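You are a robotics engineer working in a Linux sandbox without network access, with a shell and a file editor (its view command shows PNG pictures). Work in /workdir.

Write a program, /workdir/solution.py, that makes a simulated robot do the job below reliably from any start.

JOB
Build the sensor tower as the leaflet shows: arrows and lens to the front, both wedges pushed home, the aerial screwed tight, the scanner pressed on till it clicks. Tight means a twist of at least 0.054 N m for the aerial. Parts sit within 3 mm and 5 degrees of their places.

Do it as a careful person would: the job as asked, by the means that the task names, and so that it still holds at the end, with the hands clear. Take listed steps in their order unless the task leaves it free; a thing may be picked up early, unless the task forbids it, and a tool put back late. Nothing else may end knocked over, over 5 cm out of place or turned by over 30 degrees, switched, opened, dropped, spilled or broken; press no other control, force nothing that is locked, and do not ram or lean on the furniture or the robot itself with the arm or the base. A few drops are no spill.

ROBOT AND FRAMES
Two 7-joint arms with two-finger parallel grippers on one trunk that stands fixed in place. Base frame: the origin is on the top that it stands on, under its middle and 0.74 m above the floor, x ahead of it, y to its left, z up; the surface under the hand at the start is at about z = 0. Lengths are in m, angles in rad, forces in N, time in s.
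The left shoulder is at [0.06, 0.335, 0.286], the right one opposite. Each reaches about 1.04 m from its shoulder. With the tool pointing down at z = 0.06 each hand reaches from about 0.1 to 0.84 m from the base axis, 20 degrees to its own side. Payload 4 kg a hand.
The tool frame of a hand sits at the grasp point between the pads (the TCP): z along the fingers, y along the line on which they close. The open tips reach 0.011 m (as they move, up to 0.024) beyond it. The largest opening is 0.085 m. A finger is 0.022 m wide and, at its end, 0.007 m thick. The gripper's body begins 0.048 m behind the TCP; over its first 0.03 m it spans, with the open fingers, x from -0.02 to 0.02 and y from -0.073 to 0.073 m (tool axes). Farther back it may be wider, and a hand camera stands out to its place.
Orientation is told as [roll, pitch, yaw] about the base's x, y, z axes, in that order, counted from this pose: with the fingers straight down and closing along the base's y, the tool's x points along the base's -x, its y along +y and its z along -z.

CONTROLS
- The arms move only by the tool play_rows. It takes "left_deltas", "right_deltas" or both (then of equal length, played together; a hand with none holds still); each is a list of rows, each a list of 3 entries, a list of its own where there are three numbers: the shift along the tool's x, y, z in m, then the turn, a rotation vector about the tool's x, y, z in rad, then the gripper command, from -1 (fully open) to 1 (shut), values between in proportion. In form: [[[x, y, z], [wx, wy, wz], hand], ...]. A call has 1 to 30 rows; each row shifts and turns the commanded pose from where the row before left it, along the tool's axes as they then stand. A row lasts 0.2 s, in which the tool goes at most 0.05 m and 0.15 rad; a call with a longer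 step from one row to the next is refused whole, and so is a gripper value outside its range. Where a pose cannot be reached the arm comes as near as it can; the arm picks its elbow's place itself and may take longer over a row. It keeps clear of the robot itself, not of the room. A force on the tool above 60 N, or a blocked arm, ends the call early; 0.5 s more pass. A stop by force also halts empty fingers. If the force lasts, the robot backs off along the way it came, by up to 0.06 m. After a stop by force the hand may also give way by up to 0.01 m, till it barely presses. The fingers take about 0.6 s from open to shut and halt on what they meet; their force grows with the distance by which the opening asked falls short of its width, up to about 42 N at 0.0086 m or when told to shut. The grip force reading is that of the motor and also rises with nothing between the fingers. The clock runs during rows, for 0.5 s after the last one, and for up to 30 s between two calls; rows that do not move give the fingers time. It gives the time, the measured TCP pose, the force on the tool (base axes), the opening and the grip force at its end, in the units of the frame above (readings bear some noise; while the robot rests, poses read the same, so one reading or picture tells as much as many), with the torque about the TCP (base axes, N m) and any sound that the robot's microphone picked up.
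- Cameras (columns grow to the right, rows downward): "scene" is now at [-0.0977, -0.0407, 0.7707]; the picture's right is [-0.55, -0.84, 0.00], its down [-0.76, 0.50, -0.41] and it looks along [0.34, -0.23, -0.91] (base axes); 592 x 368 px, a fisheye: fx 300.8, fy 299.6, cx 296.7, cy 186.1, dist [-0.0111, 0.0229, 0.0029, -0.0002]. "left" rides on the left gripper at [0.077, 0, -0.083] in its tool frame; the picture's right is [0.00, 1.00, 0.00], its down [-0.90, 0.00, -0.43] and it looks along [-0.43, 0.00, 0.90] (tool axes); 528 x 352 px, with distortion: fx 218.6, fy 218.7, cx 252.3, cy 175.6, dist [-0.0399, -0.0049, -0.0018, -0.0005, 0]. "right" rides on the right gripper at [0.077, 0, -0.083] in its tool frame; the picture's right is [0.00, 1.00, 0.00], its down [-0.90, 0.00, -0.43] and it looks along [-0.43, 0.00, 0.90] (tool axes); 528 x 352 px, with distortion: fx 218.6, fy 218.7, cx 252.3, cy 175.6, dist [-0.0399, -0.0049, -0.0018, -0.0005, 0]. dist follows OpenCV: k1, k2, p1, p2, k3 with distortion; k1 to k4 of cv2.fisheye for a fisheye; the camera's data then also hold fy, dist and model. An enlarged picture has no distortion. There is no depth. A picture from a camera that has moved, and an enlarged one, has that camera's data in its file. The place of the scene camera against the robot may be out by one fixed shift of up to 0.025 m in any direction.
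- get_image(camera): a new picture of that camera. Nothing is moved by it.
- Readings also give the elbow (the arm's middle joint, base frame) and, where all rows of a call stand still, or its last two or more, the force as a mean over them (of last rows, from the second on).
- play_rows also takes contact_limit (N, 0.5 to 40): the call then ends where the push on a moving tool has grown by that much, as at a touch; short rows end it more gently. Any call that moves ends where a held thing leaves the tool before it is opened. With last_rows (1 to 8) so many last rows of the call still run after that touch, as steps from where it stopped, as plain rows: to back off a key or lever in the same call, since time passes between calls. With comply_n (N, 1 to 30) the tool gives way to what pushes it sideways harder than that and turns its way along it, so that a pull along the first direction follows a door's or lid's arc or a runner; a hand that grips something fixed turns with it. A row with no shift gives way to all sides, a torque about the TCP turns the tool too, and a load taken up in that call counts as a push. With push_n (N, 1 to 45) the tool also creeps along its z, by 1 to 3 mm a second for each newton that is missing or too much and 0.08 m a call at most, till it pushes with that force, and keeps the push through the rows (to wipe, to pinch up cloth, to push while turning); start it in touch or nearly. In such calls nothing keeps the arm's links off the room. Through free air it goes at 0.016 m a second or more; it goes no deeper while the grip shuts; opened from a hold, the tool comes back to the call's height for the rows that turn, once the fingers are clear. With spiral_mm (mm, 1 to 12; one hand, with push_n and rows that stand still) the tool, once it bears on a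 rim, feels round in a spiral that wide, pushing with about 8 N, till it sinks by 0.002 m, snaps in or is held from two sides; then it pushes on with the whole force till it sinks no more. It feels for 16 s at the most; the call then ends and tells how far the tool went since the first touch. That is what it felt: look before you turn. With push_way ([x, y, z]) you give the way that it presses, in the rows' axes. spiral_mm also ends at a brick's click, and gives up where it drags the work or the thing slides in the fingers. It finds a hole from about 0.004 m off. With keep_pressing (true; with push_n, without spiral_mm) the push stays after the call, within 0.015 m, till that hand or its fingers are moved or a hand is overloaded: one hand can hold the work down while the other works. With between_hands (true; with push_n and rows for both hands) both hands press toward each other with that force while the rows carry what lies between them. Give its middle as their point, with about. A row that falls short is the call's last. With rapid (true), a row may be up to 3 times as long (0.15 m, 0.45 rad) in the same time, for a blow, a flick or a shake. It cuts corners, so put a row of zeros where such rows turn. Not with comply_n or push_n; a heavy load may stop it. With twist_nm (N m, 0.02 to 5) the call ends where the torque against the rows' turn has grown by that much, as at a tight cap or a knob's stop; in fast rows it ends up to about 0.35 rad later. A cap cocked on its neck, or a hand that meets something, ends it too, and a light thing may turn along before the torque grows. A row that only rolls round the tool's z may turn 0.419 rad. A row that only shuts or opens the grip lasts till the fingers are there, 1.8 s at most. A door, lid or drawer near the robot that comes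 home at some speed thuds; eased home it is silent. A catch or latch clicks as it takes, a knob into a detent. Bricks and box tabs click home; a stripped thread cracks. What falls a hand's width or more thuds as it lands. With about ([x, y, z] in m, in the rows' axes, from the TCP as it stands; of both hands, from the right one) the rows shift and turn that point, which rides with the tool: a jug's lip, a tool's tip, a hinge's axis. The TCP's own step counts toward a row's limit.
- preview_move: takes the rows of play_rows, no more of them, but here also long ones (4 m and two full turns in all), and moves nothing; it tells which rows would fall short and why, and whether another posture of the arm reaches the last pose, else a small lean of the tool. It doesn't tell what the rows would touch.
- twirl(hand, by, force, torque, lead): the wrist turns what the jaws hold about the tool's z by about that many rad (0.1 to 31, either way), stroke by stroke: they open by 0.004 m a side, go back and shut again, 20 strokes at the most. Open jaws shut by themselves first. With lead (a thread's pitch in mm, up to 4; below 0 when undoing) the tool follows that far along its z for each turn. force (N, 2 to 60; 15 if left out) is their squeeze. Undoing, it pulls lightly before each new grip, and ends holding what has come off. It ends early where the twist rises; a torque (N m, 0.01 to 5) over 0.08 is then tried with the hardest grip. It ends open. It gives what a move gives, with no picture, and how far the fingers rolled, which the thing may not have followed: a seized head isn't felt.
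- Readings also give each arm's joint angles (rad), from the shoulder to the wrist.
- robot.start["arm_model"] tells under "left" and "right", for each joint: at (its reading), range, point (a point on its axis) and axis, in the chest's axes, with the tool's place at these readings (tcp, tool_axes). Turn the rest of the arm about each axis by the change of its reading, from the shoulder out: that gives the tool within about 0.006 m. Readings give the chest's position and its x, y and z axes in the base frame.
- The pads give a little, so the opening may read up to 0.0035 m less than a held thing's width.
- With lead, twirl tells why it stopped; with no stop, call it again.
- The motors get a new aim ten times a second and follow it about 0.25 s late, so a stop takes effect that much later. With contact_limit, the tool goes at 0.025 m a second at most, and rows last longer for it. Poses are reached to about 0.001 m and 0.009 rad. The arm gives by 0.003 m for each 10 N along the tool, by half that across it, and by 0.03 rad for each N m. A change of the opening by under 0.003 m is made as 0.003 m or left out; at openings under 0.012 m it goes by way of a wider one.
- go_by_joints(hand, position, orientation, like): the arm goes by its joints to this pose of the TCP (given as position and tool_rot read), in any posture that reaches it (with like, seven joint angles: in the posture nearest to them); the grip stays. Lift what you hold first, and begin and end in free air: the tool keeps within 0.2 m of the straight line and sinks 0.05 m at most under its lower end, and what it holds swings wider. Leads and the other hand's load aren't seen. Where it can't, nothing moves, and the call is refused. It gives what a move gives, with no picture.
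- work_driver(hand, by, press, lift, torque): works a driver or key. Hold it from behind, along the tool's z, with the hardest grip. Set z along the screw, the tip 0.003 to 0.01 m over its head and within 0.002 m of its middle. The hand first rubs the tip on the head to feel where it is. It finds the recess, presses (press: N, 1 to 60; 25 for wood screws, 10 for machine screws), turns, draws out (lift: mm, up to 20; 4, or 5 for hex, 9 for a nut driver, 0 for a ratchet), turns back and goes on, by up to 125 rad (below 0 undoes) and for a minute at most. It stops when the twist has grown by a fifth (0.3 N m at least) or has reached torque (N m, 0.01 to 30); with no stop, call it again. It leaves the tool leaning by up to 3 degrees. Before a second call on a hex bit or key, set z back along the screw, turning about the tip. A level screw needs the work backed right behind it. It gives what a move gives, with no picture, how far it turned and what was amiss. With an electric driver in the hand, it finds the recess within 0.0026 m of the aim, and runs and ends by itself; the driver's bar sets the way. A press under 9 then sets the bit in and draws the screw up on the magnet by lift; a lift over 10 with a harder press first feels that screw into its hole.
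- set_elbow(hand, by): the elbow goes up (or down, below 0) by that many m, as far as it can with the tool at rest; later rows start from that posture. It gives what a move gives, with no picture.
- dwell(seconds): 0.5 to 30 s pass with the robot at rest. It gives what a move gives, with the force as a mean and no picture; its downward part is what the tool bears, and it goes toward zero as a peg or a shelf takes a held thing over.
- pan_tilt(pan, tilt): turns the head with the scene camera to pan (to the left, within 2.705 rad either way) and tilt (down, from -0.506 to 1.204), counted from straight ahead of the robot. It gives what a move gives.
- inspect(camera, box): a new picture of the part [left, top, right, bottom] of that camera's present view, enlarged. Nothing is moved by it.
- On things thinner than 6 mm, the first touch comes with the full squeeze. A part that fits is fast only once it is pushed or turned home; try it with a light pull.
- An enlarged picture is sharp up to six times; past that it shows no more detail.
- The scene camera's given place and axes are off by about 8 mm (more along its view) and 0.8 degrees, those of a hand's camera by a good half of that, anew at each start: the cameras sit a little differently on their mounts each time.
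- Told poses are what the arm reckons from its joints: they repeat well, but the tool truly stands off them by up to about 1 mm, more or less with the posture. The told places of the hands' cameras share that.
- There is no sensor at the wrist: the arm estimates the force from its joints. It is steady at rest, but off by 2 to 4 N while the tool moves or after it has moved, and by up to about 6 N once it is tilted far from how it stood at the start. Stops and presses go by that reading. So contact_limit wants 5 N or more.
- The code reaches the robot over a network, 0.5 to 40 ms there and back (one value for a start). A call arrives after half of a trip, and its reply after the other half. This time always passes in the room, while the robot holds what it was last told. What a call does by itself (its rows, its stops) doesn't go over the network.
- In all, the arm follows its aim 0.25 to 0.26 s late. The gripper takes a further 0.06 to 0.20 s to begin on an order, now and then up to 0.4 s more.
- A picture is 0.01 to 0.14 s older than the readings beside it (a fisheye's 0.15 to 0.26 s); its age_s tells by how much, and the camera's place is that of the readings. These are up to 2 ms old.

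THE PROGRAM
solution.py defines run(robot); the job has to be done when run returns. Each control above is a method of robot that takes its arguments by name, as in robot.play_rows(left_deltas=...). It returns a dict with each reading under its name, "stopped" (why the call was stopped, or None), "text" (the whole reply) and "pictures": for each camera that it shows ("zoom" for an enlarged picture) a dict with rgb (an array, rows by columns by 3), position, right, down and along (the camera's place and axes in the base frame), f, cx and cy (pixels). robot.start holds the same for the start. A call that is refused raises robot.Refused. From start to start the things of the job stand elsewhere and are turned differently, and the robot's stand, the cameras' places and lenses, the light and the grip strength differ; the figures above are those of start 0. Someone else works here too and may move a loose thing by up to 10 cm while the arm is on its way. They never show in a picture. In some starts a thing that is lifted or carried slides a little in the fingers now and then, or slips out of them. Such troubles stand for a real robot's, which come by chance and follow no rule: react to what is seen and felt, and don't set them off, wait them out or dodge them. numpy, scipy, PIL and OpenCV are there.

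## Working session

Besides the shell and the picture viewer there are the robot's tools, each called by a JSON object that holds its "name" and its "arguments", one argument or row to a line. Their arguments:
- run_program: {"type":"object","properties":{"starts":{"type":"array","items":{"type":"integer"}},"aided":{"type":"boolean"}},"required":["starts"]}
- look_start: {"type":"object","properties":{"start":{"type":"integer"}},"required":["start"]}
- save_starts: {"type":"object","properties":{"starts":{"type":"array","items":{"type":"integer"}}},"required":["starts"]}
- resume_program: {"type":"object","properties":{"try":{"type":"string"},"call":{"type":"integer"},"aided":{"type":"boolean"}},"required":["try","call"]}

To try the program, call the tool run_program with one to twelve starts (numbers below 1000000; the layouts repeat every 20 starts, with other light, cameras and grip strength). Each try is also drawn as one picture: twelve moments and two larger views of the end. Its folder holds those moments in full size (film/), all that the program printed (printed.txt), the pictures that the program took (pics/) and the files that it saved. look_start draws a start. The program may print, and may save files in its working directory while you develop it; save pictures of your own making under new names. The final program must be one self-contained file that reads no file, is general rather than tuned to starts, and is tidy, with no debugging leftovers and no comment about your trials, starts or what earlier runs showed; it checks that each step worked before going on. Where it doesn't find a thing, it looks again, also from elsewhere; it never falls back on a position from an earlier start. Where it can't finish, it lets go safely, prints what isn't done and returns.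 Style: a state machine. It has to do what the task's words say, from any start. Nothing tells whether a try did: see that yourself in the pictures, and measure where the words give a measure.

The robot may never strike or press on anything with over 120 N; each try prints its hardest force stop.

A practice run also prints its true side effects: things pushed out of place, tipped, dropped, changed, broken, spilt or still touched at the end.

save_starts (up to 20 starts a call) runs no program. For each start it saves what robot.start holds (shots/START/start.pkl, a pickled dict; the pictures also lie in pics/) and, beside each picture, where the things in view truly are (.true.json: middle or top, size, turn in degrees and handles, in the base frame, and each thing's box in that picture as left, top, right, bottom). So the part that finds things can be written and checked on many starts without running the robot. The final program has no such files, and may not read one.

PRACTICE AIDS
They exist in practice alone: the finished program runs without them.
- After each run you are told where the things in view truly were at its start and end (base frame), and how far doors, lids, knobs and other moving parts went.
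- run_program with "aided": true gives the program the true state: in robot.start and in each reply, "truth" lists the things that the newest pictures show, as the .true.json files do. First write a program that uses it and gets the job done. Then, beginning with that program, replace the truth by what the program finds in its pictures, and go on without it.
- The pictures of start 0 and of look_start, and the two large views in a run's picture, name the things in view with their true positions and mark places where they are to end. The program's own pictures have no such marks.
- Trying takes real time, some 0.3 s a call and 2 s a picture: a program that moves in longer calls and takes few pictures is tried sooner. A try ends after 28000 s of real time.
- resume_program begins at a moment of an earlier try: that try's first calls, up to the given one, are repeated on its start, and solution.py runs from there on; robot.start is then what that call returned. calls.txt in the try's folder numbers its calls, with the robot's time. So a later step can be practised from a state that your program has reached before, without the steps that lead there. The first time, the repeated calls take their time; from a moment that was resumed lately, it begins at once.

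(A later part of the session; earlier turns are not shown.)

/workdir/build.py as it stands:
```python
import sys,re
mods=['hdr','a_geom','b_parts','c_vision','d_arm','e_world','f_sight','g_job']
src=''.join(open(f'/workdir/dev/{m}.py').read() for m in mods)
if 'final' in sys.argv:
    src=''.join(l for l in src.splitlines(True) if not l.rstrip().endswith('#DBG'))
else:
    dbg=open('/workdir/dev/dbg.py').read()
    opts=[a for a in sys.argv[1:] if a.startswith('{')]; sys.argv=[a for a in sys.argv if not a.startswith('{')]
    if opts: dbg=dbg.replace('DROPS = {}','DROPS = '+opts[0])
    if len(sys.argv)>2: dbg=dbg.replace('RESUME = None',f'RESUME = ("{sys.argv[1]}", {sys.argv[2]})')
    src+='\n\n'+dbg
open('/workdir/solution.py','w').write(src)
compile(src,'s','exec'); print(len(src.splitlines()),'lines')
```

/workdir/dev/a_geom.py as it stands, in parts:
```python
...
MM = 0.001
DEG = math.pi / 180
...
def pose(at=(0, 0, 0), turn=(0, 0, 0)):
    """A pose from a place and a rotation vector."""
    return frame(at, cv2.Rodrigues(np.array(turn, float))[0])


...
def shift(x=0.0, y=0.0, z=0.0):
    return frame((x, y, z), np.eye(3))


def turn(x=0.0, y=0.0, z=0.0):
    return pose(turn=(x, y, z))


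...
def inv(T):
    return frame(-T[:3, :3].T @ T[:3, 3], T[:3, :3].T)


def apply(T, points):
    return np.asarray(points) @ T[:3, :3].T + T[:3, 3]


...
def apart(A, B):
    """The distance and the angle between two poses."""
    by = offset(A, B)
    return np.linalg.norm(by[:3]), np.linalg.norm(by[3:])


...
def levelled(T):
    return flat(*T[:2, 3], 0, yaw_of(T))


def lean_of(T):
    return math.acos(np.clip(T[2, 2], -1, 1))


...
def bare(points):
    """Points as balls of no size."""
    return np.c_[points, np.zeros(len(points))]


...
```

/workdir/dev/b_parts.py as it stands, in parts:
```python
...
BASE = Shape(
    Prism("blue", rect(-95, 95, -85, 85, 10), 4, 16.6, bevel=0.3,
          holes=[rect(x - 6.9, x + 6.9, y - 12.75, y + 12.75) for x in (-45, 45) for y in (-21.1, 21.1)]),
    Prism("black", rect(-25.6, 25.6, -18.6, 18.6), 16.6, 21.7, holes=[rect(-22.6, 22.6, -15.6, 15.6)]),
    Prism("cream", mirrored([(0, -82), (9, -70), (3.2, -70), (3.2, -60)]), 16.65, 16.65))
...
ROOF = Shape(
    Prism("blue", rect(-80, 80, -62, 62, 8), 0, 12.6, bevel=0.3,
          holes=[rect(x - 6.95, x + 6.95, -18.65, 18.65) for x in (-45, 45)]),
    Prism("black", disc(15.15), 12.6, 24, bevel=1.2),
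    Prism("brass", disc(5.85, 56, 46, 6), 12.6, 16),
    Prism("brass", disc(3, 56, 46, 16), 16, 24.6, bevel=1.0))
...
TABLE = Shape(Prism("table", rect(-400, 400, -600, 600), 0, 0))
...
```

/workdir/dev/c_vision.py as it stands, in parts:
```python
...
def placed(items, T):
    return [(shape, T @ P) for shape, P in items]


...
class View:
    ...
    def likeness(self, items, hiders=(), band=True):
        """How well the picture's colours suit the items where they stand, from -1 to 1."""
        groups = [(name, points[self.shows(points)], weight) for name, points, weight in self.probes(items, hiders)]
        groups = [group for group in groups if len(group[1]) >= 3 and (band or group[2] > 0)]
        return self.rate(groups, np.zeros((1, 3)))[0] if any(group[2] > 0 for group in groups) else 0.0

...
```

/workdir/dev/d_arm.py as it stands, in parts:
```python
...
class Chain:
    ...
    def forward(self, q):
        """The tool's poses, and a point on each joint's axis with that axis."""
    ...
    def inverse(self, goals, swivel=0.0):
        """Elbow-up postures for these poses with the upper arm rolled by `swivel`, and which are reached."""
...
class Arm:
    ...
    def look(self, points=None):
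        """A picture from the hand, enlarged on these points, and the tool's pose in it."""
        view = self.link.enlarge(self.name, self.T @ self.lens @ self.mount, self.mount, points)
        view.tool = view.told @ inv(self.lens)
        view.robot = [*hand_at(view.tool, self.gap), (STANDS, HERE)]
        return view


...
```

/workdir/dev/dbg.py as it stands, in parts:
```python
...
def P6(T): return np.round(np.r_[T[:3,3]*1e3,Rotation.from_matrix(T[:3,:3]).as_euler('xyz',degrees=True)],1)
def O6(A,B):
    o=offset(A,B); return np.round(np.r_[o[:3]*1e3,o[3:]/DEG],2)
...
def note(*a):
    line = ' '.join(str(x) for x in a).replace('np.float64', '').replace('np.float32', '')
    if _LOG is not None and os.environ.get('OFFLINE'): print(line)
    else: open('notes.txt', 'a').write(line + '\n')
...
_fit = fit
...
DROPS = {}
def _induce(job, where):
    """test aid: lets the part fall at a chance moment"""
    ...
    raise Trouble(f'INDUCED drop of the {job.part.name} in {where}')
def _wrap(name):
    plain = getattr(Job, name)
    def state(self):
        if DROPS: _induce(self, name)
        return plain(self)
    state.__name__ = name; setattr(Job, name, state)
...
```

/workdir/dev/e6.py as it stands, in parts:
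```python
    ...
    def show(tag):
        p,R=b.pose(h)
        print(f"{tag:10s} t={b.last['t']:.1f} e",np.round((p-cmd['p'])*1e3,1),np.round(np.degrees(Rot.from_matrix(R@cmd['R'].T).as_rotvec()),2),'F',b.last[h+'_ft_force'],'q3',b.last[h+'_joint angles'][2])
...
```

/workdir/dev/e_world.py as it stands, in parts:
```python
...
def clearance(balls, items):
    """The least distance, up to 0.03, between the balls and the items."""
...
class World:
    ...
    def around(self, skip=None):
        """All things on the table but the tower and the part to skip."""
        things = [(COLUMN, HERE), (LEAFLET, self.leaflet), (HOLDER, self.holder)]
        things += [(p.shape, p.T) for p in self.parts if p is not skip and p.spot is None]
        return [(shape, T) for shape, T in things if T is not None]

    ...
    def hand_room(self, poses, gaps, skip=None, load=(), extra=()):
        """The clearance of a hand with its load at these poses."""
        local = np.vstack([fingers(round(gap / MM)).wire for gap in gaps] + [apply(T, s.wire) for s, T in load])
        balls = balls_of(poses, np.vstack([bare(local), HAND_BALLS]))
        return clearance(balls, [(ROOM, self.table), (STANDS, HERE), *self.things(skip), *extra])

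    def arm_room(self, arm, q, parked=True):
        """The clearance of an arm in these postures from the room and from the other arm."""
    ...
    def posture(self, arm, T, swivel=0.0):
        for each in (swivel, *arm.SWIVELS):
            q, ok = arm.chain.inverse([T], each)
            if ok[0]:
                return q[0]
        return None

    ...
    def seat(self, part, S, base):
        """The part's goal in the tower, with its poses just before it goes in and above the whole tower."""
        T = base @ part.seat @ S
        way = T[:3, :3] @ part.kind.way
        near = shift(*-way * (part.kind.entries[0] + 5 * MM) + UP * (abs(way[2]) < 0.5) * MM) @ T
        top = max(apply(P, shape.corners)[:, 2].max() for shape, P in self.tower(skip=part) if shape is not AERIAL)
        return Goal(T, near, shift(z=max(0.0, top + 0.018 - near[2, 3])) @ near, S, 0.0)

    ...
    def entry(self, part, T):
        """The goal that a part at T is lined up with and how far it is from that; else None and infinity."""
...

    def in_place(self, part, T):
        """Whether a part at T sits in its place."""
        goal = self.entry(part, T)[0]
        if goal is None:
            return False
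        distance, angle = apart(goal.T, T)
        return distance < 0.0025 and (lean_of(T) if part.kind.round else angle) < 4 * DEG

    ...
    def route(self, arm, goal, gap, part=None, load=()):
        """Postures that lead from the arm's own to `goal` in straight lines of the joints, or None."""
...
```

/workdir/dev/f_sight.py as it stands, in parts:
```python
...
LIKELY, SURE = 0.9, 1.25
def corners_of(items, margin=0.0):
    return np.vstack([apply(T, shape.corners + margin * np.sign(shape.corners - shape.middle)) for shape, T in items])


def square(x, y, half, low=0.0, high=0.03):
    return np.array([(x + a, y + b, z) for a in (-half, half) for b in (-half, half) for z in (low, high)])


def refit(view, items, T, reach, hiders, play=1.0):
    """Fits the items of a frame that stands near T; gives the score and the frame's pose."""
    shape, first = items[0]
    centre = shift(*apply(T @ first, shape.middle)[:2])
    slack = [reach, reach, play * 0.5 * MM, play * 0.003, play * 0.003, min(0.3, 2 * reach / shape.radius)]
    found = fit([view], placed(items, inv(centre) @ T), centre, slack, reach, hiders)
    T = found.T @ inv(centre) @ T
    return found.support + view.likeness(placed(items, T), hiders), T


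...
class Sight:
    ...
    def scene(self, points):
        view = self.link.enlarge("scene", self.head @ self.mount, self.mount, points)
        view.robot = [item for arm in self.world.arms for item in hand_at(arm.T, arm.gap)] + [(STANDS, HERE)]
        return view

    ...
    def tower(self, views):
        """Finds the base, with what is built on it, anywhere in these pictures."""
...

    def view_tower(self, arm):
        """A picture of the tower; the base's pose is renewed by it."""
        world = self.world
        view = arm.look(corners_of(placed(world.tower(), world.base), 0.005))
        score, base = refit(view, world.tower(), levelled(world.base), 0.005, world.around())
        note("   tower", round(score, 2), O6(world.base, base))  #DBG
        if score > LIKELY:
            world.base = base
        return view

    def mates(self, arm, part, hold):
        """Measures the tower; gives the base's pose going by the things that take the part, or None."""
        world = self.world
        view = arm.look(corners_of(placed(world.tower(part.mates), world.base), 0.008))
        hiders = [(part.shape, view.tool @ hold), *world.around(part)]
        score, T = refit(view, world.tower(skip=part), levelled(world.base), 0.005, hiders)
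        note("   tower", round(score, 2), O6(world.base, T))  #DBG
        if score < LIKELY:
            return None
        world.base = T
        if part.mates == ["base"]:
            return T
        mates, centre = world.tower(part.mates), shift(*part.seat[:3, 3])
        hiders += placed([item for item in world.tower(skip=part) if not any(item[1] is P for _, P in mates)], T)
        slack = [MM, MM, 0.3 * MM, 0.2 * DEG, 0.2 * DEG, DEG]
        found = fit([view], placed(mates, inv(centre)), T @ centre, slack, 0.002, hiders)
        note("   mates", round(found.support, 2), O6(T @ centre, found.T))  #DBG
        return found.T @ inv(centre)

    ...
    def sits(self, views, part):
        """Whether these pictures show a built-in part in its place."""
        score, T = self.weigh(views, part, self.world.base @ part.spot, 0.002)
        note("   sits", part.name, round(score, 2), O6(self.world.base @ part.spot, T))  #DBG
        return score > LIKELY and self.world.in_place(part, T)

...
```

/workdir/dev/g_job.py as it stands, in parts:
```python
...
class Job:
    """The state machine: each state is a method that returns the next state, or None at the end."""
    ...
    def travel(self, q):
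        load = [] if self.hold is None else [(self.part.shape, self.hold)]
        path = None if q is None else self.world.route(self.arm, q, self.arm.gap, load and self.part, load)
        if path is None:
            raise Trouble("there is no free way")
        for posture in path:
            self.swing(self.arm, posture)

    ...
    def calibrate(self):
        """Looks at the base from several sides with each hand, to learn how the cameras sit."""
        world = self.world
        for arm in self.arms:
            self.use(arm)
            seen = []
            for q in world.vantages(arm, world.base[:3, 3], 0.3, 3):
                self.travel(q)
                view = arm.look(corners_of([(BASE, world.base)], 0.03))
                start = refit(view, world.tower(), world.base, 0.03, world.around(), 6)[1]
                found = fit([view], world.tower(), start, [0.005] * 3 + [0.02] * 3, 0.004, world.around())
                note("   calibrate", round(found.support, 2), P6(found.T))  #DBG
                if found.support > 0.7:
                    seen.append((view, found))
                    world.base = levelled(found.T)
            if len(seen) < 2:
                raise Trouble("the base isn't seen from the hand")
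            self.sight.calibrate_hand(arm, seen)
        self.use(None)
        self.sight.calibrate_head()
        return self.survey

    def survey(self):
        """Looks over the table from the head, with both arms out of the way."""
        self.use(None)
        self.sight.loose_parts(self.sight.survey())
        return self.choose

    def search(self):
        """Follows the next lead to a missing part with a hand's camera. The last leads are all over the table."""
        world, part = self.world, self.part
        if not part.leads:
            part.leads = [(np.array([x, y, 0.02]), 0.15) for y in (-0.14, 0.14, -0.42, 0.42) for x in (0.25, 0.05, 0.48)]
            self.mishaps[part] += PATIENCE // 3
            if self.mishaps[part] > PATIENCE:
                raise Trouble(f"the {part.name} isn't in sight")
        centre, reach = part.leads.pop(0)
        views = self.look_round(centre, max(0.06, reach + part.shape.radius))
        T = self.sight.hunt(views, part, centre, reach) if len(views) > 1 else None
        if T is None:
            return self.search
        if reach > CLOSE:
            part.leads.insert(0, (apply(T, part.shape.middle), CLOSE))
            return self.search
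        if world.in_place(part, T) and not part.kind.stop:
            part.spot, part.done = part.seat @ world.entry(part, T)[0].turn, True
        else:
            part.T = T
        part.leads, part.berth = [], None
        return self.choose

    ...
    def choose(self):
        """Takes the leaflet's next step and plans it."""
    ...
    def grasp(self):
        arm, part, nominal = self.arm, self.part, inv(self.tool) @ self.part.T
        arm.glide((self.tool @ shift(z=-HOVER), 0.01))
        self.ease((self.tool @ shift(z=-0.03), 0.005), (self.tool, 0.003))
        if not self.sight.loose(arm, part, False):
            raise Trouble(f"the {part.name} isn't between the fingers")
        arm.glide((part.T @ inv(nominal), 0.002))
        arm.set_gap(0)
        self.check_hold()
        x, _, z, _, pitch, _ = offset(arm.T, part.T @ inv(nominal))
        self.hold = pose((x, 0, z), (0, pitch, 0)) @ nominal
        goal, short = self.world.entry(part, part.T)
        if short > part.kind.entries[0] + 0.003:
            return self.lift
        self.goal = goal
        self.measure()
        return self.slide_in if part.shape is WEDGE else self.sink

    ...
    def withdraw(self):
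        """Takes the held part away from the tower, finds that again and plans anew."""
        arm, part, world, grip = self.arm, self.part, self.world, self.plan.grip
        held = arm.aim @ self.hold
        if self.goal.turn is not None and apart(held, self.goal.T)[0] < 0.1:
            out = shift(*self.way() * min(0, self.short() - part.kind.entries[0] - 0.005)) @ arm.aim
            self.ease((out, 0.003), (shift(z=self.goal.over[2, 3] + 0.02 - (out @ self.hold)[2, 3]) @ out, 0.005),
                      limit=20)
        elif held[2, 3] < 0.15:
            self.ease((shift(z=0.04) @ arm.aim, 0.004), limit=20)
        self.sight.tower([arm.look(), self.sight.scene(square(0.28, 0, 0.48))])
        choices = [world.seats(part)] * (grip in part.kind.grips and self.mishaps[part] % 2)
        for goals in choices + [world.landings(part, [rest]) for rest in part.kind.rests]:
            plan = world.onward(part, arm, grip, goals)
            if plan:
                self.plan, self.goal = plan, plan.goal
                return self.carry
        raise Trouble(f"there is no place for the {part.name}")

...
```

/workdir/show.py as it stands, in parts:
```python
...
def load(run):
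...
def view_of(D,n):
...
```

```bash
cd /workdir && cat show.py | head -40; python show.py 024_start7 182 183 191 215 c2; sed -n 771,800p runs/024_start7/notes.txt | cut -c1-200; sed -n 828,875p runs/024_start7/notes.txt | cut -c1-220
```

```text
# usage: show.py RUN view[:k,k] ...   draws the last (or given) fits on these views
import sys,os,pickle
os.environ['OFFLINE']='1'
def load_code():
    for f in ['hdr','a_geom','b_parts','c_vision','d_arm','e_world','f_sight','g_job','dbg']: exec(open(f'/workdir/dev/{f}.py').read(),globals())
load_code()
import glob
def load(run):
    return pickle.load(open(glob.glob(f'/workdir/runs/{run}*/dbg.pkl')[0],'rb'))
def view_of(D,n):
    v=[v for v in D['views'] if v['n']==n][0]; R=v['told']
    w=View(dict(rgb=v['rgb'],right=R[:3,0],down=R[:3,1],along=R[:3,2],position=R[:3,3],f=v['f'],cx=v['centre'][0],cy=v['centre'][1]),inv(R)@v['T']); w.read=v['read']; return w
def its(l): return [(eval(n),T) for n,T in l]
if __name__=='__main__':
    D=load(sys.argv[1]); ims=[]; args=sys.argv[2:]; fx=1; cols=2
    for a in args:
        if a[0]=='x': fx=float(a[1:]); continue
        if a[0]=='c': cols=int(a[1:]); continue
        n,_,ks=a.partition(':'); n=int(n); v=view_of(D,n); F=[f for f in D['fits'] if f['n']==n]
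        if ks=='-': F=[]
        elif ks: F=[F[int(k)] for k in ks.split(',')]
        else:
            b={}
            for f in F:
                k=tuple(x for x,_ in f['items'])
                if k not in b or f['support']>b[k]['support']: b[k]=f
            F=list(b.values())
        im=draw(v,[])
        for f in F:
            p,_,_,rim=v.edges(placed(its(f['items']),f['T']),its(f['hiders']),5)
            for (x,y),r in zip(v.project(p),rim): cv2.circle(im,(int(((x+.5)*2-.5)*16),int(((y+.5)*2-.5)*16)),16,(0,255,0) if r else (0,0,255),-1,cv2.LINE_AA,4)
        cv2.putText(im,str(n),(10,40),0,1.2,(0,255,255),2); ims.append(im)
    tile(ims,min(cols,len(ims)),fx*.75,'/workdir/m.png')
def strip(D,n,fits,half=70,scale=3):
    """narrow crops round the held part, raw and with the given fits"""
    v=view_of(D,n); out=[]
    for f in [None]+fits:
        im=draw(v,[],scale=scale,gain=2.0)
        if f:
            p,_,_,rim=v.edges(placed(its(f['items']),f['T']),its(f['hiders']),3)
      error [-0.42 -0.   -0.13  0.14 -0.03 -0.16]
== lift scanner call 320 t=644.2
      #321 t=647.5 play_rows right 14 {'contact_limit': 15} p=[265.8  70.4 105.1] F=[0.3, 0.4, -2.1] gap=0.0471 gf=39.0   
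      error [ 0.18  0.2   0.17  0.14 -0.03 -0.16]
== carry scanner call 321 t=647.5
!! there is no free way
      truth tower base [0.269, -0.072, 0.011] -91.0 0 [0.0, 0.022]
      truth laser scanner [0.266, 0.07, 0.078] -100.0 0 [0.055, 0.102]
== recover scanner call 322 t=647.5
== withdraw scanner call 322 t=647.5
      #323 t=650.3 play_rows right 11 {'contact_limit': 20} p=[265.5  70.6 144.3] F=[0.5, 1.1, -1.6] gap=0.0471 gf=39.4   
      error [-0.16  0.32  0.97  0.14 -0.03 -0.16]
      #324 view right f=174
      #325 view scene f=356
   still BASE 1.33 [-0.24  0.62 -0.04  0.   -0.01 -0.25]
== carry scanner call 325 t=650.3
!! there is no free way
      truth tower base [0.269, -0.072, 0.011] -91.0 0 [0.0, 0.022]
      truth laser scanner [0.266, 0.07, 0.117] -100.0 0 [0.094, 0.141]
== recover scanner call 326 t=650.3
== withdraw scanner call 326 t=650.3
      #327 t=653.4 play_rows right 11 {'contact_limit': 20} p=[265.7  70.4 184.4] F=[-0.2, 1.1, -2.2] gap=0.0471 gf=39.8   
      error [ 0.12  0.28  0.87  0.25 -0.03 -0.16]
      #328 view right f=174
      #329 view scene f=356
   still BASE 1.32 [-0.19  0.71 -0.05  0.   -0.01 -0.27]
== carry scanner call 329 t=653.4
      #330 t=656.3 go_by_joints right   p=[130.2 130.5 104.9] F=[1.0, 0.4, -0.7] gap=0.0471 gf=39.5   
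== set_down scanner call 330 t=656.3
      #331 view right f=410
== lift scanner call 342 t=678.0
      #343 t=681.3 play_rows right 14 {'contact_limit': 15} p=[129.  129.5 105.1] F=[-0.2, -0.2, -0.8] gap=0.0471 gf=40.4   
      error [ 0.02  0.23  0.3  -0.    0.    0.09]
== carry scanner call 343 t=681.3
      #344 t=686.4 go_by_joints right   p=[208.    9.5 214.9] F=[2.1, 1.0, -1.8] gap=0.0471 gf=40.0   
      #345 t=691.2 go_by_joints right   p=[267.8 -72.5 193.5] F=[1.7, 1.7, 0.1] gap=0.0471 gf=39.8   
== lower scanner call 345 t=691.2
      #346 view right f=399
      guess 0.82 0.84 [-0.45  0.26 -0.04  0.14  0.   -0.  ]
      turned 0.79 [ -0.89   0.48   3.86  -0.52 -27.93  -0.14]
   held 0.82 [-0.3   0.32 -0.11  0.28 -0.07 -0.  ]
      #347 view right f=266
   tower 1.52 [ 0.77  0.84 -0.07  0.08 -0.09 -0.01]
   mates 0.92 [ 0.52 -0.27 -0.2   0.01 -0.02  0.04]
      #348 t=693.2 play_rows right 1  p=[268.  -73.3 193.1] F=[1.5, 1.0, -0.6] gap=0.0471 gf=39.7   
      error [-0.19 -0.16  0.36 -0.23 -0.07 -0.02]
      #349 t=694.9 play_rows right 6 {'contact_limit': 7} p=[268.1 -73.  165.8] F=[-0.3, 0.6, 2.2] gap=0.0471 gf=39.8   
      error [ 0.12 -0.23  0.25 -0.11 -0.19 -0.02]
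      #350 view right f=399
      guess 0.8 0.81 [-0.14  0.09  0.06  0.14 -0.02 -0.01]
      turned 0.75 [ 0.39 -0.13 -0.06 -0.36 -1.43 -0.02]
   held 0.8 [-0.09  0.09  0.01  0.15 -0.03 -0.01]
      #351 view right f=225
   tower 1.6 [ 0.06 -0.31  0.04  0.04 -0.06  0.02]
   mates 0.87 [ 0.44 -0.18 -0.15  0.04 -0.01  0.07]
      #352 t=696.9 play_rows right 1  p=[268.2 -72.9 165.7] F=[-0.3, 0.5, 1.9] gap=0.0471 gf=39.7   
      error [ 0.21  0.33  0.44  0.12 -0.1   0.02]
== sink scanner call 352 t=696.9
      #353 t=701.0 play_rows right 18 {'contact_limit': 8} p=[268.3 -72.4 151.2] F=[0.2, 1.3, 8.4] gap=0.0471 gf=39.5   
      error [ 0.69  0.17 -4.12  0.23 -0.1  -0.09]
   advanced 1.6 [ 0.46 -0.37  1.56  0.23 -0.1   0.09]
== press_on scanner call 353 t=701.0
      #354 t=702.7 play_rows right 6 {'push_n': 15, 'push_way': [-0.002186504565124671, -0.0034178480659944445, 0.999991768722315]} p=[268.5 -72.2 151.2] F=[-0.9, 0.4, 13.1] gap=0.0471 gf=40.3   
      error [0. 0. 0. 0. 0. 0.]
   pressed 1.6 [ 0.64 -0.65  1.56  0.19 -0.14  0.09]
      #355 t=704.5 play_rows right 6 {'push_n': 20, 'push_way': [-0.0031864996632268, -0.0034178346335387243, 0.9999890822535582]} p=[268.4 -72.1 149.9] F=[-1.8, -1.2, 20.5] gap=0.0471 gf=40.1 ['heard: snap'] [('heard', 
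      error [0. 0. 0. 0. 0. 0.]
   pressed 0.3 [ 0.8  -0.39  0.26  0.4  -0.18  0.09]
== release scanner call 355 t=704.5
      #356 t=706.2 play_rows right 1  p=[268.3 -72.2 149.9] F=[0.2, 0.5, -0.2] gap=0.0564 gf=0.0   
      error [-0.14 -0.04 -0.    0.11  0.    0.  ]
      #357 t=709.5 play_rows right 14 {'contact_limit': 12} p=[267.6 -72.7 212.5] F=[-0.3, 1.3, 1.7] gap=0.0564 gf=0.0   
      error [-0.74 -0.26  7.4  -0.4   0.29  0.  ]
== verify scanner call 357 t=709.5
      #358 view right f=278
   tower 1.47 [-0.03  0.4  -0.02 -0.07 -0.04 -0.02]
   sits scanner 1.3 [-0.89 -0.73  2.21  0.8   2.01 -0.65]
== choose scanner call 358 t=709.5Traceback (most recent call last):
  File "/workdir/show.py", line 19, in <module>
    n,_,ks=a.partition(':'); n=int(n); v=view_of(D,n); F=[f for f in D['fits'] if f['n']==n]
                                         ~~~~~~~^^^^^
  File "/workdir/show.py", line 11, in view_of
    v=[v for v in D['views'] if v['n']==n][0]; R=v['told']
      ~~~~~~~~~~~~~~~~~~~~~~~~~~~~~~~~~~~~^^^
IndexError: list index out of range
```

View /workdir/m.png

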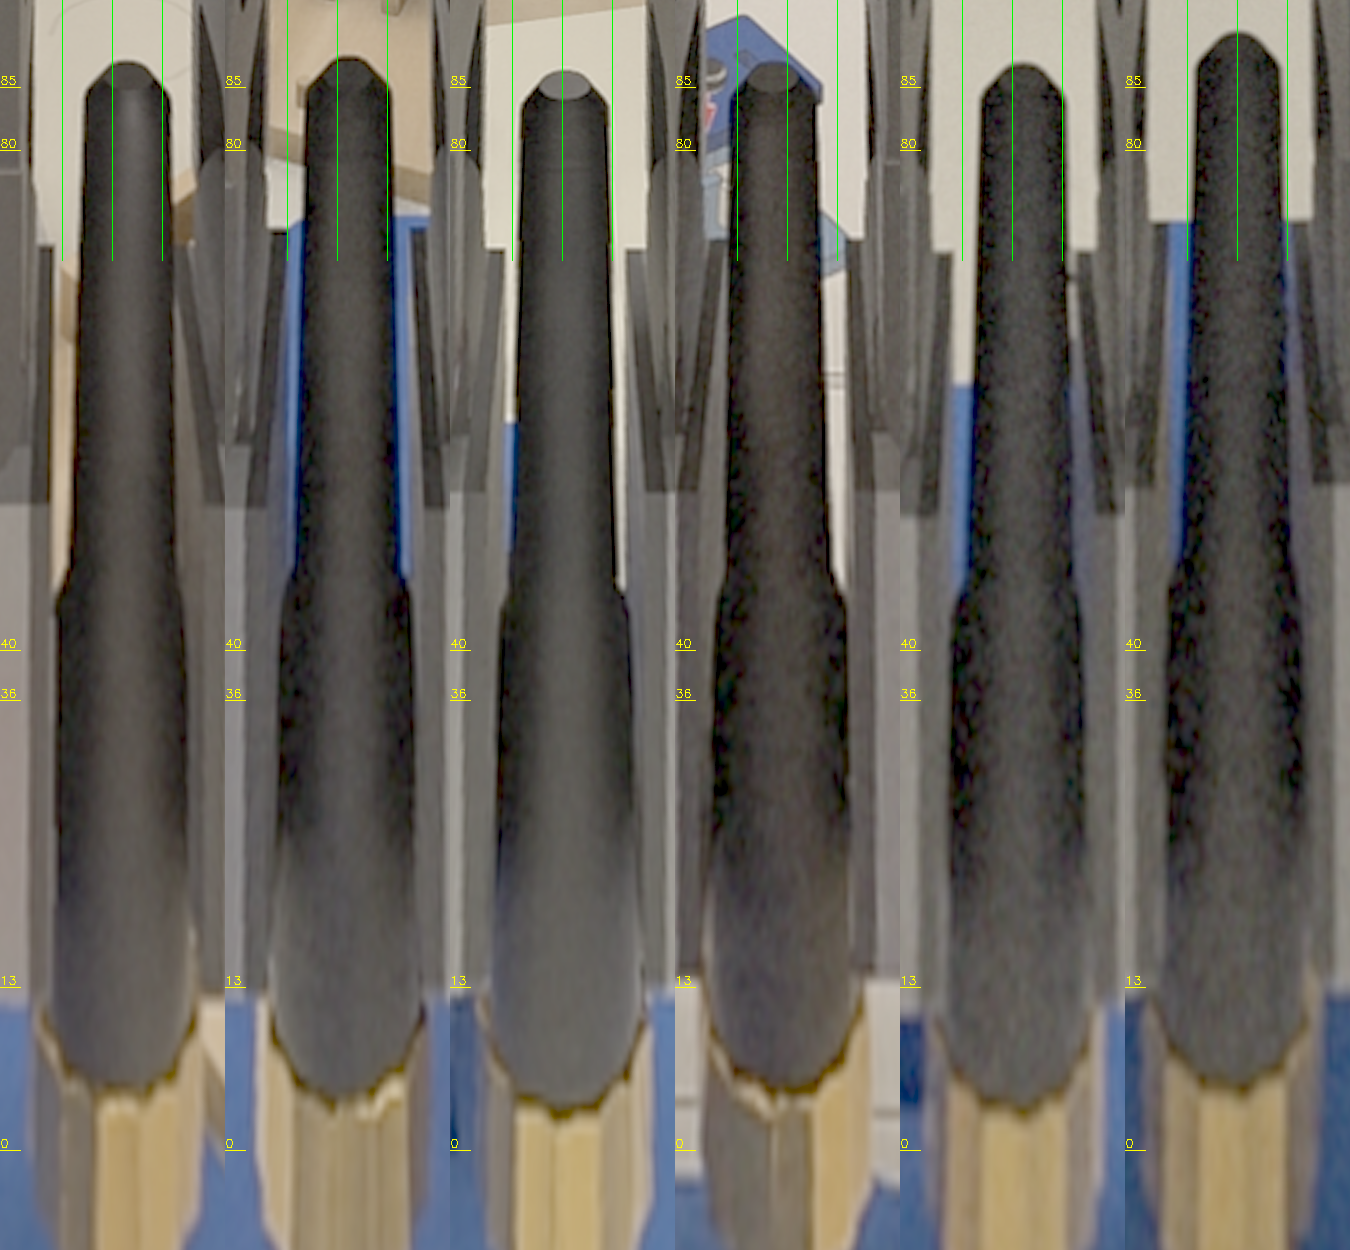

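```bash
cd /workdir && sed -n 428,434p runs/024_start7/notes.txt | cut -c1-120; sed -n 505,511p runs/024_start7/notes.txt | cut -c1-120; python show.py 024_start7 181 182 190 214 c2 x0.8; sed -n 590,616p runs/024_start7/notes.txt | cut -c1-200
```

```text
== lower roof call 180 t=304.4
      #181 view left f=247
      guess 0.96 0.97 [-0.29  0.28 -0.26 -0.16 -0.05 -0.15]
   held 0.96 [-0.26  0.27 -0.15 -0.18 -0.06 -0.15]
      #182 view left f=423
   tower 0.83 [ 0.26 -0.13 -0.23  0.19 -0.02 -0.26]
!! the tower isn't where it was
== lower roof call 212 t=347.0
      #213 view left f=189
      guess 0.91 0.93 [-0.29  0.15 -0.29 -0.1  -0.06  0.04]
   held 0.91 [-0.2   0.21 -0.1   0.02 -0.08  0.01]
      #214 view left f=359
   tower 1.73 [-0.3   0.24 -0.03  0.03  0.04  0.69]
   mates 0.93 [ 0.04 -0.08 -0.01  0.01 -0.   -0.18]
   slid 15.6 [15.64  0.11  0.71 -0.38 -0.29  0.11]
== release left wedge call 245 t=394.8
      #246 t=396.5 play_rows right 1  p=[272.    6.1 132. ] F=[0.8, 3.6, 0.5] gap=0.0207 gf=0.0   
      error [ 0.68  0.73 -0.02 -0.23  0.25 -0.09]
      #247 t=400.0 play_rows right 15 {'contact_limit': 12} p=[272.5   5.6 203.1] F=[0.6, 0.3, 0.0] gap=0.0207 gf=0.2   
      error [ 0.66  0.24 -1.12 -0.23  0.25 -0.09]
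== pinch left wedge call 247 t=400.0
      #248 t=401.2 play_rows right 1  p=[272.6   5.7 203.2] F=[0.7, 0.3, -0.1] gap=0.0705 gf=0.0   
      error [ 0.77  0.34 -1.22 -0.23  0.25 -0.09]
      #249 t=406.4 go_by_joints right   p=[270.9 -20.5 186.1] F=[0.0, 2.9, 1.3] gap=0.0705 gf=0.0   
      #250 view right f=351
   tower 1.71 [ 0.57 -0.23 -0.16  0.12 -0.04  0.18]
      #251 t=407.3 play_rows right 1  p=[269.7 -20.8 186.3] F=[0.4, 2.3, 1.7] gap=0.0705 gf=0.0   
      error [ 0.12 -0.2  -0.42  0.17 -0.3   0.06]
      #252 t=411.2 play_rows right 17 {'contact_limit': 7} p=[269.6 -20.9 136.5] F=[0.2, 2.4, 2.6] gap=0.0705 gf=0.0   
      error [ 0.02 -0.14 -0.62  0.05  0.16  0.  ]
      #253 t=416.7 play_rows right 1  p=[269.5 -20.6 136.5] F=[-0.5, 2.9, 3.3] gap=0.0264 gf=39.9   
      error [-0.09 -0.44 -0.62  0.11  0.16 -0.11]
      #254 t=417.6 play_rows right 1  p=[269.5 -20.7 136.4] F=[-0.3, 2.0, 2.8] gap=0.0384 gf=0.1   
      error [-0.09 -0.34 -0.52  0.11  0.16 -0.11]
      #255 t=421.2 play_rows right 15 {'contact_limit': 12} p=[269.4 -21.1 207.2] F=[-1.1, 0.7, -1.2] gap=0.0384 gf=0.1   
      error [-0.17  0.13 -1.32  0.28  0.16 -0.11]
== verify left wedge call 255 t=421.2
      #256 view right f=390
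   tower 1.66 [-0.04  0.07 -0.27  0.05  0.1  -0.02]
   sits left wedge 1.6 [ 0.21 -0.18  1.7   1.38 -0.46 -0.02]
== choose left wedge call 256 t=421.2
```

View /workdir/m.png

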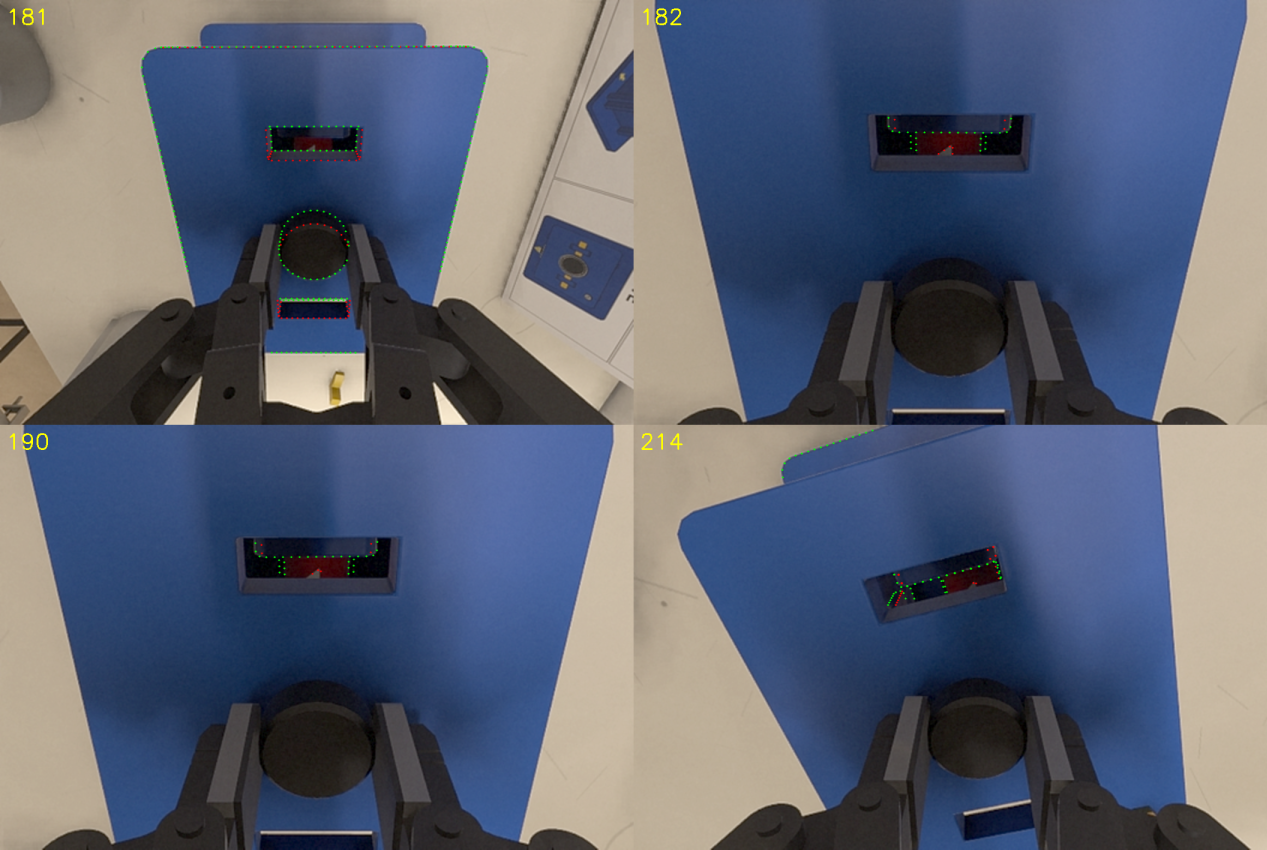

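```bash
cd /workdir && cat > off.py <<'E'
# offline helper: rebuild a Job at a `choose` snapshot
exec(open('/workdir/show.py').read().split("if __name__")[0])
class FakeRobot:
    class Refused(Exception): pass
def job_at(D, calls, read=None):
    r=FakeRobot(); r.start=D['start']; job=Job(r)
    s=[s for s in D['states'] if s['calls']==calls][-1]
    vars(job.world).update(s['world']); vars(job.sight).update(s['sight'])
    for p,d in zip(job.world.parts,s['parts']): vars(p).update(d)
    for a,d in zip(job.arms,s['arms']): vars(a).update(d)
    job.arm={a.name:a for a in job.arms}.get(s['arm'])
    v=[v for v in D['views'] if v['n']<=(read or calls)][-1]; job.link.reply=v['read']
    return job
E
cat > t30.py <<'E'
exec(open('off.py').read())
D=load('024_start7'); job=job_at(D,311); w=job.world
job.choose(); plan=job.plan; part=job.part; arm=plan.arm
print(arm.name,P6(plan.pick.T),plan.pick.q,P6(plan.place.T),plan.place.q,plan.place.swivel)
job.link.reply=[v for v in D['views'] if v['n']==324][0]['read']
hold=inv(plan.grip.T); part.T=None
load_=[(part.shape,hold)]
q=w.posture(arm,plan.goal.over@plan.grip.T,plan.place.swivel); print(arm.q,q)
for a in np.linspace(0,1,11):
    qq=(arm.q*(1-a)+q*a)[None]; T=arm.chain.forward(qq)[0]
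    print(P6(T[0]),round(w.hand_room(T,[arm.gap],part,load_)*1e3,1),round(w.hand_room(T,[arm.gap],part)*1e3,1),round(w.arm_room(arm,qq,False)*1e3,1))
print(w.route(arm,q,arm.gap,part,load_))
T=arm.chain.forward(q[None])[0][0]
for z in (0,.01,.02,.03,.05,.07,.12,.2): print(z, round(w.hand_room([shift(z=z)@T],[arm.gap],part,load_)*1e3,1), arm.chain.inverse([shift(z=z)@T],q[2]))
E
python t30.py
```

```text
right [ 267.5   70.8   50.5 -180.    -0.   -53.1] [ 1.09  0.68  0.    1.83  0.    0.64 -2.02] [ 268.3  -72.4  150.  -180.     0.2  -75.7] [ 0.89  0.28  0.    2.11 -0.    0.74 -2.2 ] 0.0
[ 1.12  0.51  0.03  1.75 -0.02  0.88 -2.  ] [ 0.88  0.2   0.    2.04 -0.    0.9  -2.2 ]
[ 265.5   70.5  144.3 -179.7   -0.1  -52.9] 30.0 30.0 30.0
[ 268.4   56.3  150.9 -179.8    0.   -55.2] 21.6 30.0 30.0
[ 270.7   42.   157.1 -179.8    0.1  -57.5] 10.0 27.9 30.0
[ 272.4   27.7  163.  -179.8    0.1  -59.8] 8.0 21.0 30.0
[ 273.5   13.3  168.5 -179.9    0.2  -62. ] -4.4 21.4 30.0
[ 274.1   -1.1  173.7 -179.9    0.2  -64.3] -2.6 26.6 30.0
[ 274.   -15.5  178.4 -179.9    0.2  -66.6] 2.8 30.0 30.0
[ 273.4  -29.9  182.8 -180.     0.2  -68.9] 6.7 30.0 30.0
[ 272.3  -44.2  186.8 -180.     0.2  -71.1] 10.7 30.0 30.0
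[ 270.5  -58.4  190.4 -180.     0.2  -73.4] 17.6 30.0 30.0
[ 268.3  -72.5  193.7 -180.     0.2  -75.7] 24.5 30.0 30.0
[array([ 1.12,  0.42,  0.03,  1.64, -0.01,  1.08, -2.01]), array([ 0.88,  0.2 ,  0.  ,  2.04, -0.  ,  0.9 , -2.2 ])]
0 24.5 (array([[ 0.88,  0.2 ,  0.  ,  2.04, -0.  ,  0.9 , -2.2 ]]), array([ True]))
0.01 30.0 (array([[ 0.88,  0.18,  0.  ,  2.02, -0.  ,  0.93, -2.2 ]]), array([ True]))
0.02 30.0 (array([[ 0.88,  0.17,  0.  ,  2.  , -0.  ,  0.97, -2.2 ]]), array([ True]))
0.03 30.0 (array([[ 0.88,  0.16,  0.  ,  1.98, -0.  ,  1.  , -2.2 ]]), array([ True]))
0.05 30.0 (array([[ 0.88,  0.13,  0.  ,  1.94, -0.  ,  1.07, -2.2 ]]), array([ True]))
0.07 30.0 (array([[ 0.88,  0.11,  0.  ,  1.89, -0.  ,  1.14, -2.2 ]]), array([ True]))
0.12 30.0 (array([[ 0.88,  0.06,  0.  ,  1.77, -0.  ,  1.3 , -2.2 ]]), array([ True]))
0.2 30.0 (array([[ 0.88,  0.04,  0.  ,  1.54, -0.  ,  1.56, -2.2 ]]), array([ True]))
```

```bash
cd /workdir && grep -h -E 'sits' runs/024_start*/notes.txt | cut -c1-120; grep -h -E 'hunt|heap|finer|found' runs/024_start*/notes.txt | cut -c1-220; grep -E '^==' runs/024_start6/notes.txt | sed -n 7,22p
```

```text
   sits gyro module 2.09 [ 0.05  1.16  1.41  1.02 -0.07  0.3 ]
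   sits left wall 1.91 [ 0.45  0.02 -0.09  0.04 -0.34  0.15]
   sits right wall 1.89 [ 0.18 -0.34 -0.01 -0.12 -0.12 -0.14]
   sits rear panel 1.99 [-0.52  0.14 -0.47 -0.03  0.36 -0.01]
   sits front panel 1.92 [-0.58  0.01 -0.24  0.42  0.13 -0.02]
   sits camera 1.67 [-0.52 -0.55  1.62 -1.09  0.81 -0.13]
   sits roof 1.74 [-0.1  -0.06  0.18 -0.1  -0.15 -0.06]
   sits left wedge 1.79 [ 0.35  0.34  1.6  -0.32 -0.96  0.18]
   sits right wedge 1.78 [ 0.63 -0.21  2.08 -0.68 -0.71  0.07]
   sits aerial 1.63 [ 1.47 -1.76  0.78 -1.82 -1.45  0.22]
   sits scanner 1.37 [-0.42 -1.42  1.84 -1.2   2.38 -0.22]
   sits left wedge 1.64 [ 1.42  0.42  0.6  -0.2  -1.35 -0.5 ]
   sits right wedge 1.51 [ 0.75 -0.23  0.45  0.58  0.02 -0.79]
   sits aerial 1.66 [-0.26 -0.35  0.18 -0.36  0.   -0.59]
   sits scanner 1.16 [ 0.47 -0.46  1.32 -2.58 -1.05  0.58]
   sits gyro module 1.76 [-0.14  1.4   1.33  1.63 -0.06 -0.03]
   sits left wall 1.92 [-0.82 -0.34  0.47 -0.19  0.32  0.04]
   sits right wall 1.96 [-0.99 -0.38  0.64 -0.26  0.61  0.07]
   sits rear panel 1.9 [ 0.54  0.12 -0.24 -0.05 -0.52 -0.08]
   sits front panel 1.96 [-0.23 -0.24 -0.74 -0.2  -0.1   0.03]
   sits camera 1.93 [-0.08  0.33  0.27  0.6  -0.54  0.36]
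   sits roof 1.86 [ 0.31 -0.13 -0.48 -0.09 -0.3  -0.22]
   sits left wedge 1.6 [ 0.21 -0.18  1.7   1.38 -0.46 -0.02]
   sits right wedge 1.7 [ 0.5   0.29  1.79 -1.41 -0.65 -0.72]
   sits aerial 1.69 [-1.55  0.05  1.04  0.02  1.27  0.14]
   sits scanner 1.3 [-0.89 -0.73  2.21  0.8   2.01 -0.65]
   sits left wedge 1.69 [ 1.03  0.31  0.69  0.35 -0.73  1.4 ]
   sits right wedge 1.69 [ 0.41  0.02  0.93 -0.2  -0.85 -0.47]
   sits aerial 1.57 [-0.61 -0.1   1.41  0.19 -0.   -0.08]
   sits scanner 1.32 [ 0.24 -0.25 -0.31  0.08 -0.03  0.55]
   heap [0.77 0.76 0.76 0.74 0.72 0.71 0.7  0.68 0.66 0.59]
   hunt [2.16 2.15 1.92 1.87 1.86 1.86 1.85 1.84] 20
   finer [((2.16), array([ 160.2, -143.3,    0.6,    1.8,    2.3,  129.2])), ((2.1), array([ 160.1, -142.3,    0.4,    0. ,    0. ,  129.2]))]
   found [ 160. -143.   12.] 3 truth [([0.16, -0.142, 0.011], 0)]
   heap [0.83 0.83 0.82 0.81 0.79 0.73 0.7  0.69 0.67 0.64]
   hunt [2.   1.71 1.71 1.7  1.51 1.5  1.37 1.28] 20
   finer [((2.0), array([ 159.6, -142. ,    1. ,    0.3,    0. ,  128.4])), ((1.99), array([ 159.7, -142. ,    1. ,    0. ,    0. ,  128.5]))]
   found [ 160. -142.   12.] 0 truth [([0.16, -0.142, 0.011], 0)]
== recover gyro module call 44 t=90.8
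== survey gyro module call 46 t=95.1
== choose gyro module call 54 t=101.2
== search gyro module call 54 t=101.2
== search gyro module call 61 t=110.9
== choose gyro module call 68 t=135.5
== approach gyro module call 68 t=135.5
== grasp gyro module call 72 t=149.9
== lift gyro module call 77 t=157.2
== carry gyro module call 78 t=160.5
== lower gyro module call 79 t=162.6
== sink gyro module call 86 t=165.8
== release gyro module call 87 t=169.6
== verify gyro module call 89 t=174.4
== choose gyro module call 90 t=174.4
== approach left wall call 90 t=174.4
```

```bash
cd /workdir && cat > t31.py <<'E'
exec(open('off.py').read())
rng=np.random.default_rng(0); R={k:[] for k in (0,6,10,20,40,100)}
for run in ('024_start6','024_start7'):
    D=load(run)
    for f in D['fits']:
        if f['items'][0][0]=='BASE' and f['reach']==0.005 and [v for v in D['views'] if v['n']==f['n']][0]['camera']!='scene':
            v=view_of(D,f['n']); items=its(f['items']); hid=its(f['hiders'])
            for d in R:
                a=rng.uniform(0,6.28); st=shift(d*MM*np.cos(a),d*MM*np.sin(a))@f['start']@turn(z=rng.normal(0,2*DEG)*(d>0))
                g=_fit([v],items,st,f['slack'],f['reach'],hid); lk=v.likeness(placed(items,g.T),hid)
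                R[d].append((g.support,lk,apart(g.T,f['T'])[0]*1e3,f['n']))
for d,r in R.items():
    r=np.array(r); bad=r[:,2]>2
    print(d,len(r),'locked',(~bad).sum(),'support',np.percentile(r[~bad,0],[0,5,50]) if (~bad).any() else '', 'like',np.percentile(r[~bad,1],[0,5,50]) if (~bad).any() else '','| wrong: support',np.percentile(r[bad,0],[50,90,100]) if bad.any() else '','like',np.percentile(r[bad,1],[50,90,100]) if bad.any() else '', 'sum',np.percentile(r[bad,:2].sum(1),[50,90,100]) if bad.any() else '')
r=np.array(R[0]); print(r[np.argsort(r[:,0])[:6]])
E
python t31.py
```

```text
0 84 locked 84 support [0.28 0.78 0.88] like [-0.09  0.63  0.84] | wrong: support  like  sum 
6 84 locked 28 support [0.29 0.37 0.88] like [-0.1   0.17  0.77] | wrong: support [0.46 0.58 0.68] like [0.62 0.79 0.92] sum [1.11 1.27 1.38]
10 84 locked 0 support  like  | wrong: support [0.37 0.51 0.59] like [0.4  0.64 0.99] sum [0.75 1.09 1.46]
20 84 locked 0 support  like  | wrong: support [0.26 0.36 0.56] like [0.14 0.39 0.76] sum [0.37 0.69 1.32]
40 84 locked 0 support  like  | wrong: support [0.21 0.28 0.79] like [-0.16  0.2   0.59] sum [0.04 0.45 0.93]
100 84 locked 0 support  like  | wrong: support [0.19 0.29 0.44] like [-0.28  0.08  0.5 ] sum [-0.1   0.35  0.83]
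[[  0.28  -0.09   0.   193.  ]
 [  0.31  -0.08   0.   185.  ]
 [  0.76   0.72   0.   358.  ]
 [  0.76   0.9    0.   251.  ]
 [  0.78   0.87   0.   202.  ]
 [  0.78   0.74   0.   360.  ]]
```

```bash
cd /workdir && python - <<'E'
def sub(p,*pairs):
    s=open(p).read()
    for a,b in pairs:
        assert s.count(a)==1,(p,a,s.count(a))
        s=s.replace(a,b)
    open(p,'w').write(s)
open('ed.py','w').write('''def sub(p,*pairs):
    p='/workdir/dev/'+p+'.py'; s=open(p).read()
    for a,b in pairs:
        assert s.count(a)==1,(p,a,s.count(a))
        s=s.replace(a,b)
    open(p,'w').write(s)
''')
sub('dev/f_sight.py',
('''def refit(view, items, T, reach, hiders, play=1.0):
    """Fits the items of a frame that stands near T; gives the score and the frame's pose."""
''','''def fit_standing(view, items, T, reach, hiders, play=1.0):
    """Fits the items of a frame that stands on the table near T."""
'''),
('''    T = found.T @ inv(centre) @ T
    return found.support + view.likeness(placed(items, T), hiders), T
''','''    return found._replace(T=found.T @ inv(centre) @ T)


def refit(view, items, T, reach, hiders):
    """The score and the pose of a frame with these items that stands near T."""
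    found = fit_standing(view, items, T, reach, hiders)
    return found.support + view.likeness(placed(items, found.T), hiders), found.T
'''),
('''    def view_tower(self, arm):
        """A picture of the tower; the base's pose is renewed by it."""
        world = self.world
        view = arm.look(corners_of(placed(world.tower(), world.base), 0.005))
        score, base = refit(view, world.tower(), levelled(world.base), 0.005, world.around())
        note("   tower", round(score, 2), O6(world.base, base))  #DBG
        if score > LIKELY:
            world.base = base
        return view
''','''    def follow_base(self, view, hiders, skip=None):
        """Renews the base's pose by this picture; true if the tower is about where it was."""
        world = self.world
        for reach in (0.005, 0.015):
            found = fit_standing(view, world.tower(skip=skip), levelled(world.base), reach, hiders)
            note("   tower", round(found.support, 2), O6(world.base, found.T))  #DBG
            if found.support > 0.68:
                world.base = found.T
                return True
        return False

    def view_tower(self, arm):
        world = self.world
        view = arm.look(corners_of(placed(world.tower(), world.base), 0.005))
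        self.follow_base(view, world.around())
        return view
'''),
('''        view = arm.look(corners_of(placed(world.tower(part.mates), world.base), 0.008))
        hiders = [(part.shape, view.tool @ hold), *world.around(part)]
        score, T = refit(view, world.tower(skip=part), levelled(world.base), 0.005, hiders)
        note("   tower", round(score, 2), O6(world.base, T))  #DBG
        if score < LIKELY:
            return None
        world.base = T
''','''        view = arm.look(corners_of(placed(world.tower(None if part.shape is ROOF else part.mates), world.base), 0.008))
        hiders = [(part.shape, view.tool @ hold), *world.around(part)]
        if not self.follow_base(view, hiders, part):
            return None
        T = world.base
'''),
("return score > LIKELY and self.world.in_place(part, T)","return score > LIKELY and self.world.in_place(part, T, 0.004)"),
)
sub('dev/e_world.py',
('''    def in_place(self, part, T):
        """Whether a part at T sits in its place."""''','''    def in_place(self, part, T, within):
        """Whether a part at T sits this near to its place."""'''),
("distance < 0.0025 and (lean_of(T) if part.kind.round else angle) < 4 * DEG","distance < within and (lean_of(T) if part.kind.round else angle) < 4.5 * DEG"))
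sub('dev/g_job.py',
("start = refit(view, world.tower(), world.base, 0.03, world.around(), 6)[1]","start = fit_standing(view, world.tower(), world.base, 0.03, world.around(), 6).T"),
("if world.in_place(part, T) and","if world.in_place(part, T, 0.0025) and"),
('''(0, pitch, 0)) @ nominal
        goal, short = self.world.entry(part, part.T)''','''(0, pitch, 0)) @ inv(self.plan.grip.T)
        goal, short = self.world.entry(part, arm.T @ self.hold)'''),
('''        self.sight.tower([arm.look(), self.sight.scene(square(0.28, 0, 0.48))])
''','''        if self.goal.turn is not None and self.sight.mates(arm, part, self.hold) is None:
            self.travel(arm.PARKED)
            self.sight.survey()
'''))
sub('dev/dbg.py',
("def _wrap(name):",'''def _mislead(job, where):
    """test aid: acts as if the base or the holder had been moved"""
    w, rng = job.world, job._rng
    def free(T, shape, others):
        return clearance(bare(apply(T, shape.wire)), [o for o in others if o[0] is not TABLE]) > 0.005
    if where == 'carry' and job.part.name in DROPS.get('base', ()) and not getattr(job.part, '_m', 0):
        job.part._m = 1
        for _ in range(200):
            a = rng.uniform(0, 6.3); d = rng.uniform(0.02, 0.1)
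            T = shift(d * math.cos(a), d * math.sin(a)) @ w.base @ turn(z=rng.normal(0, 0.1))
            if free(T, BASE, w.around(job.part)) and w.posture(job.arm, T @ inv(w.base) @ job.goal.over @ inv(job.hold)) is not None:
                note('!! MISLED base', O6(w.base, T)); w.base = T; job.goal = w.seat(job.part, job.goal.turn, T); break
def _wrap(name):'''),
("        if DROPS: _induce(self, name)\n","        if DROPS: _induce(self, name); _mislead(self, name)\n"))
E
python build.py "{'p':0.25,'seed':1}"
```

```text
2177 lines
```

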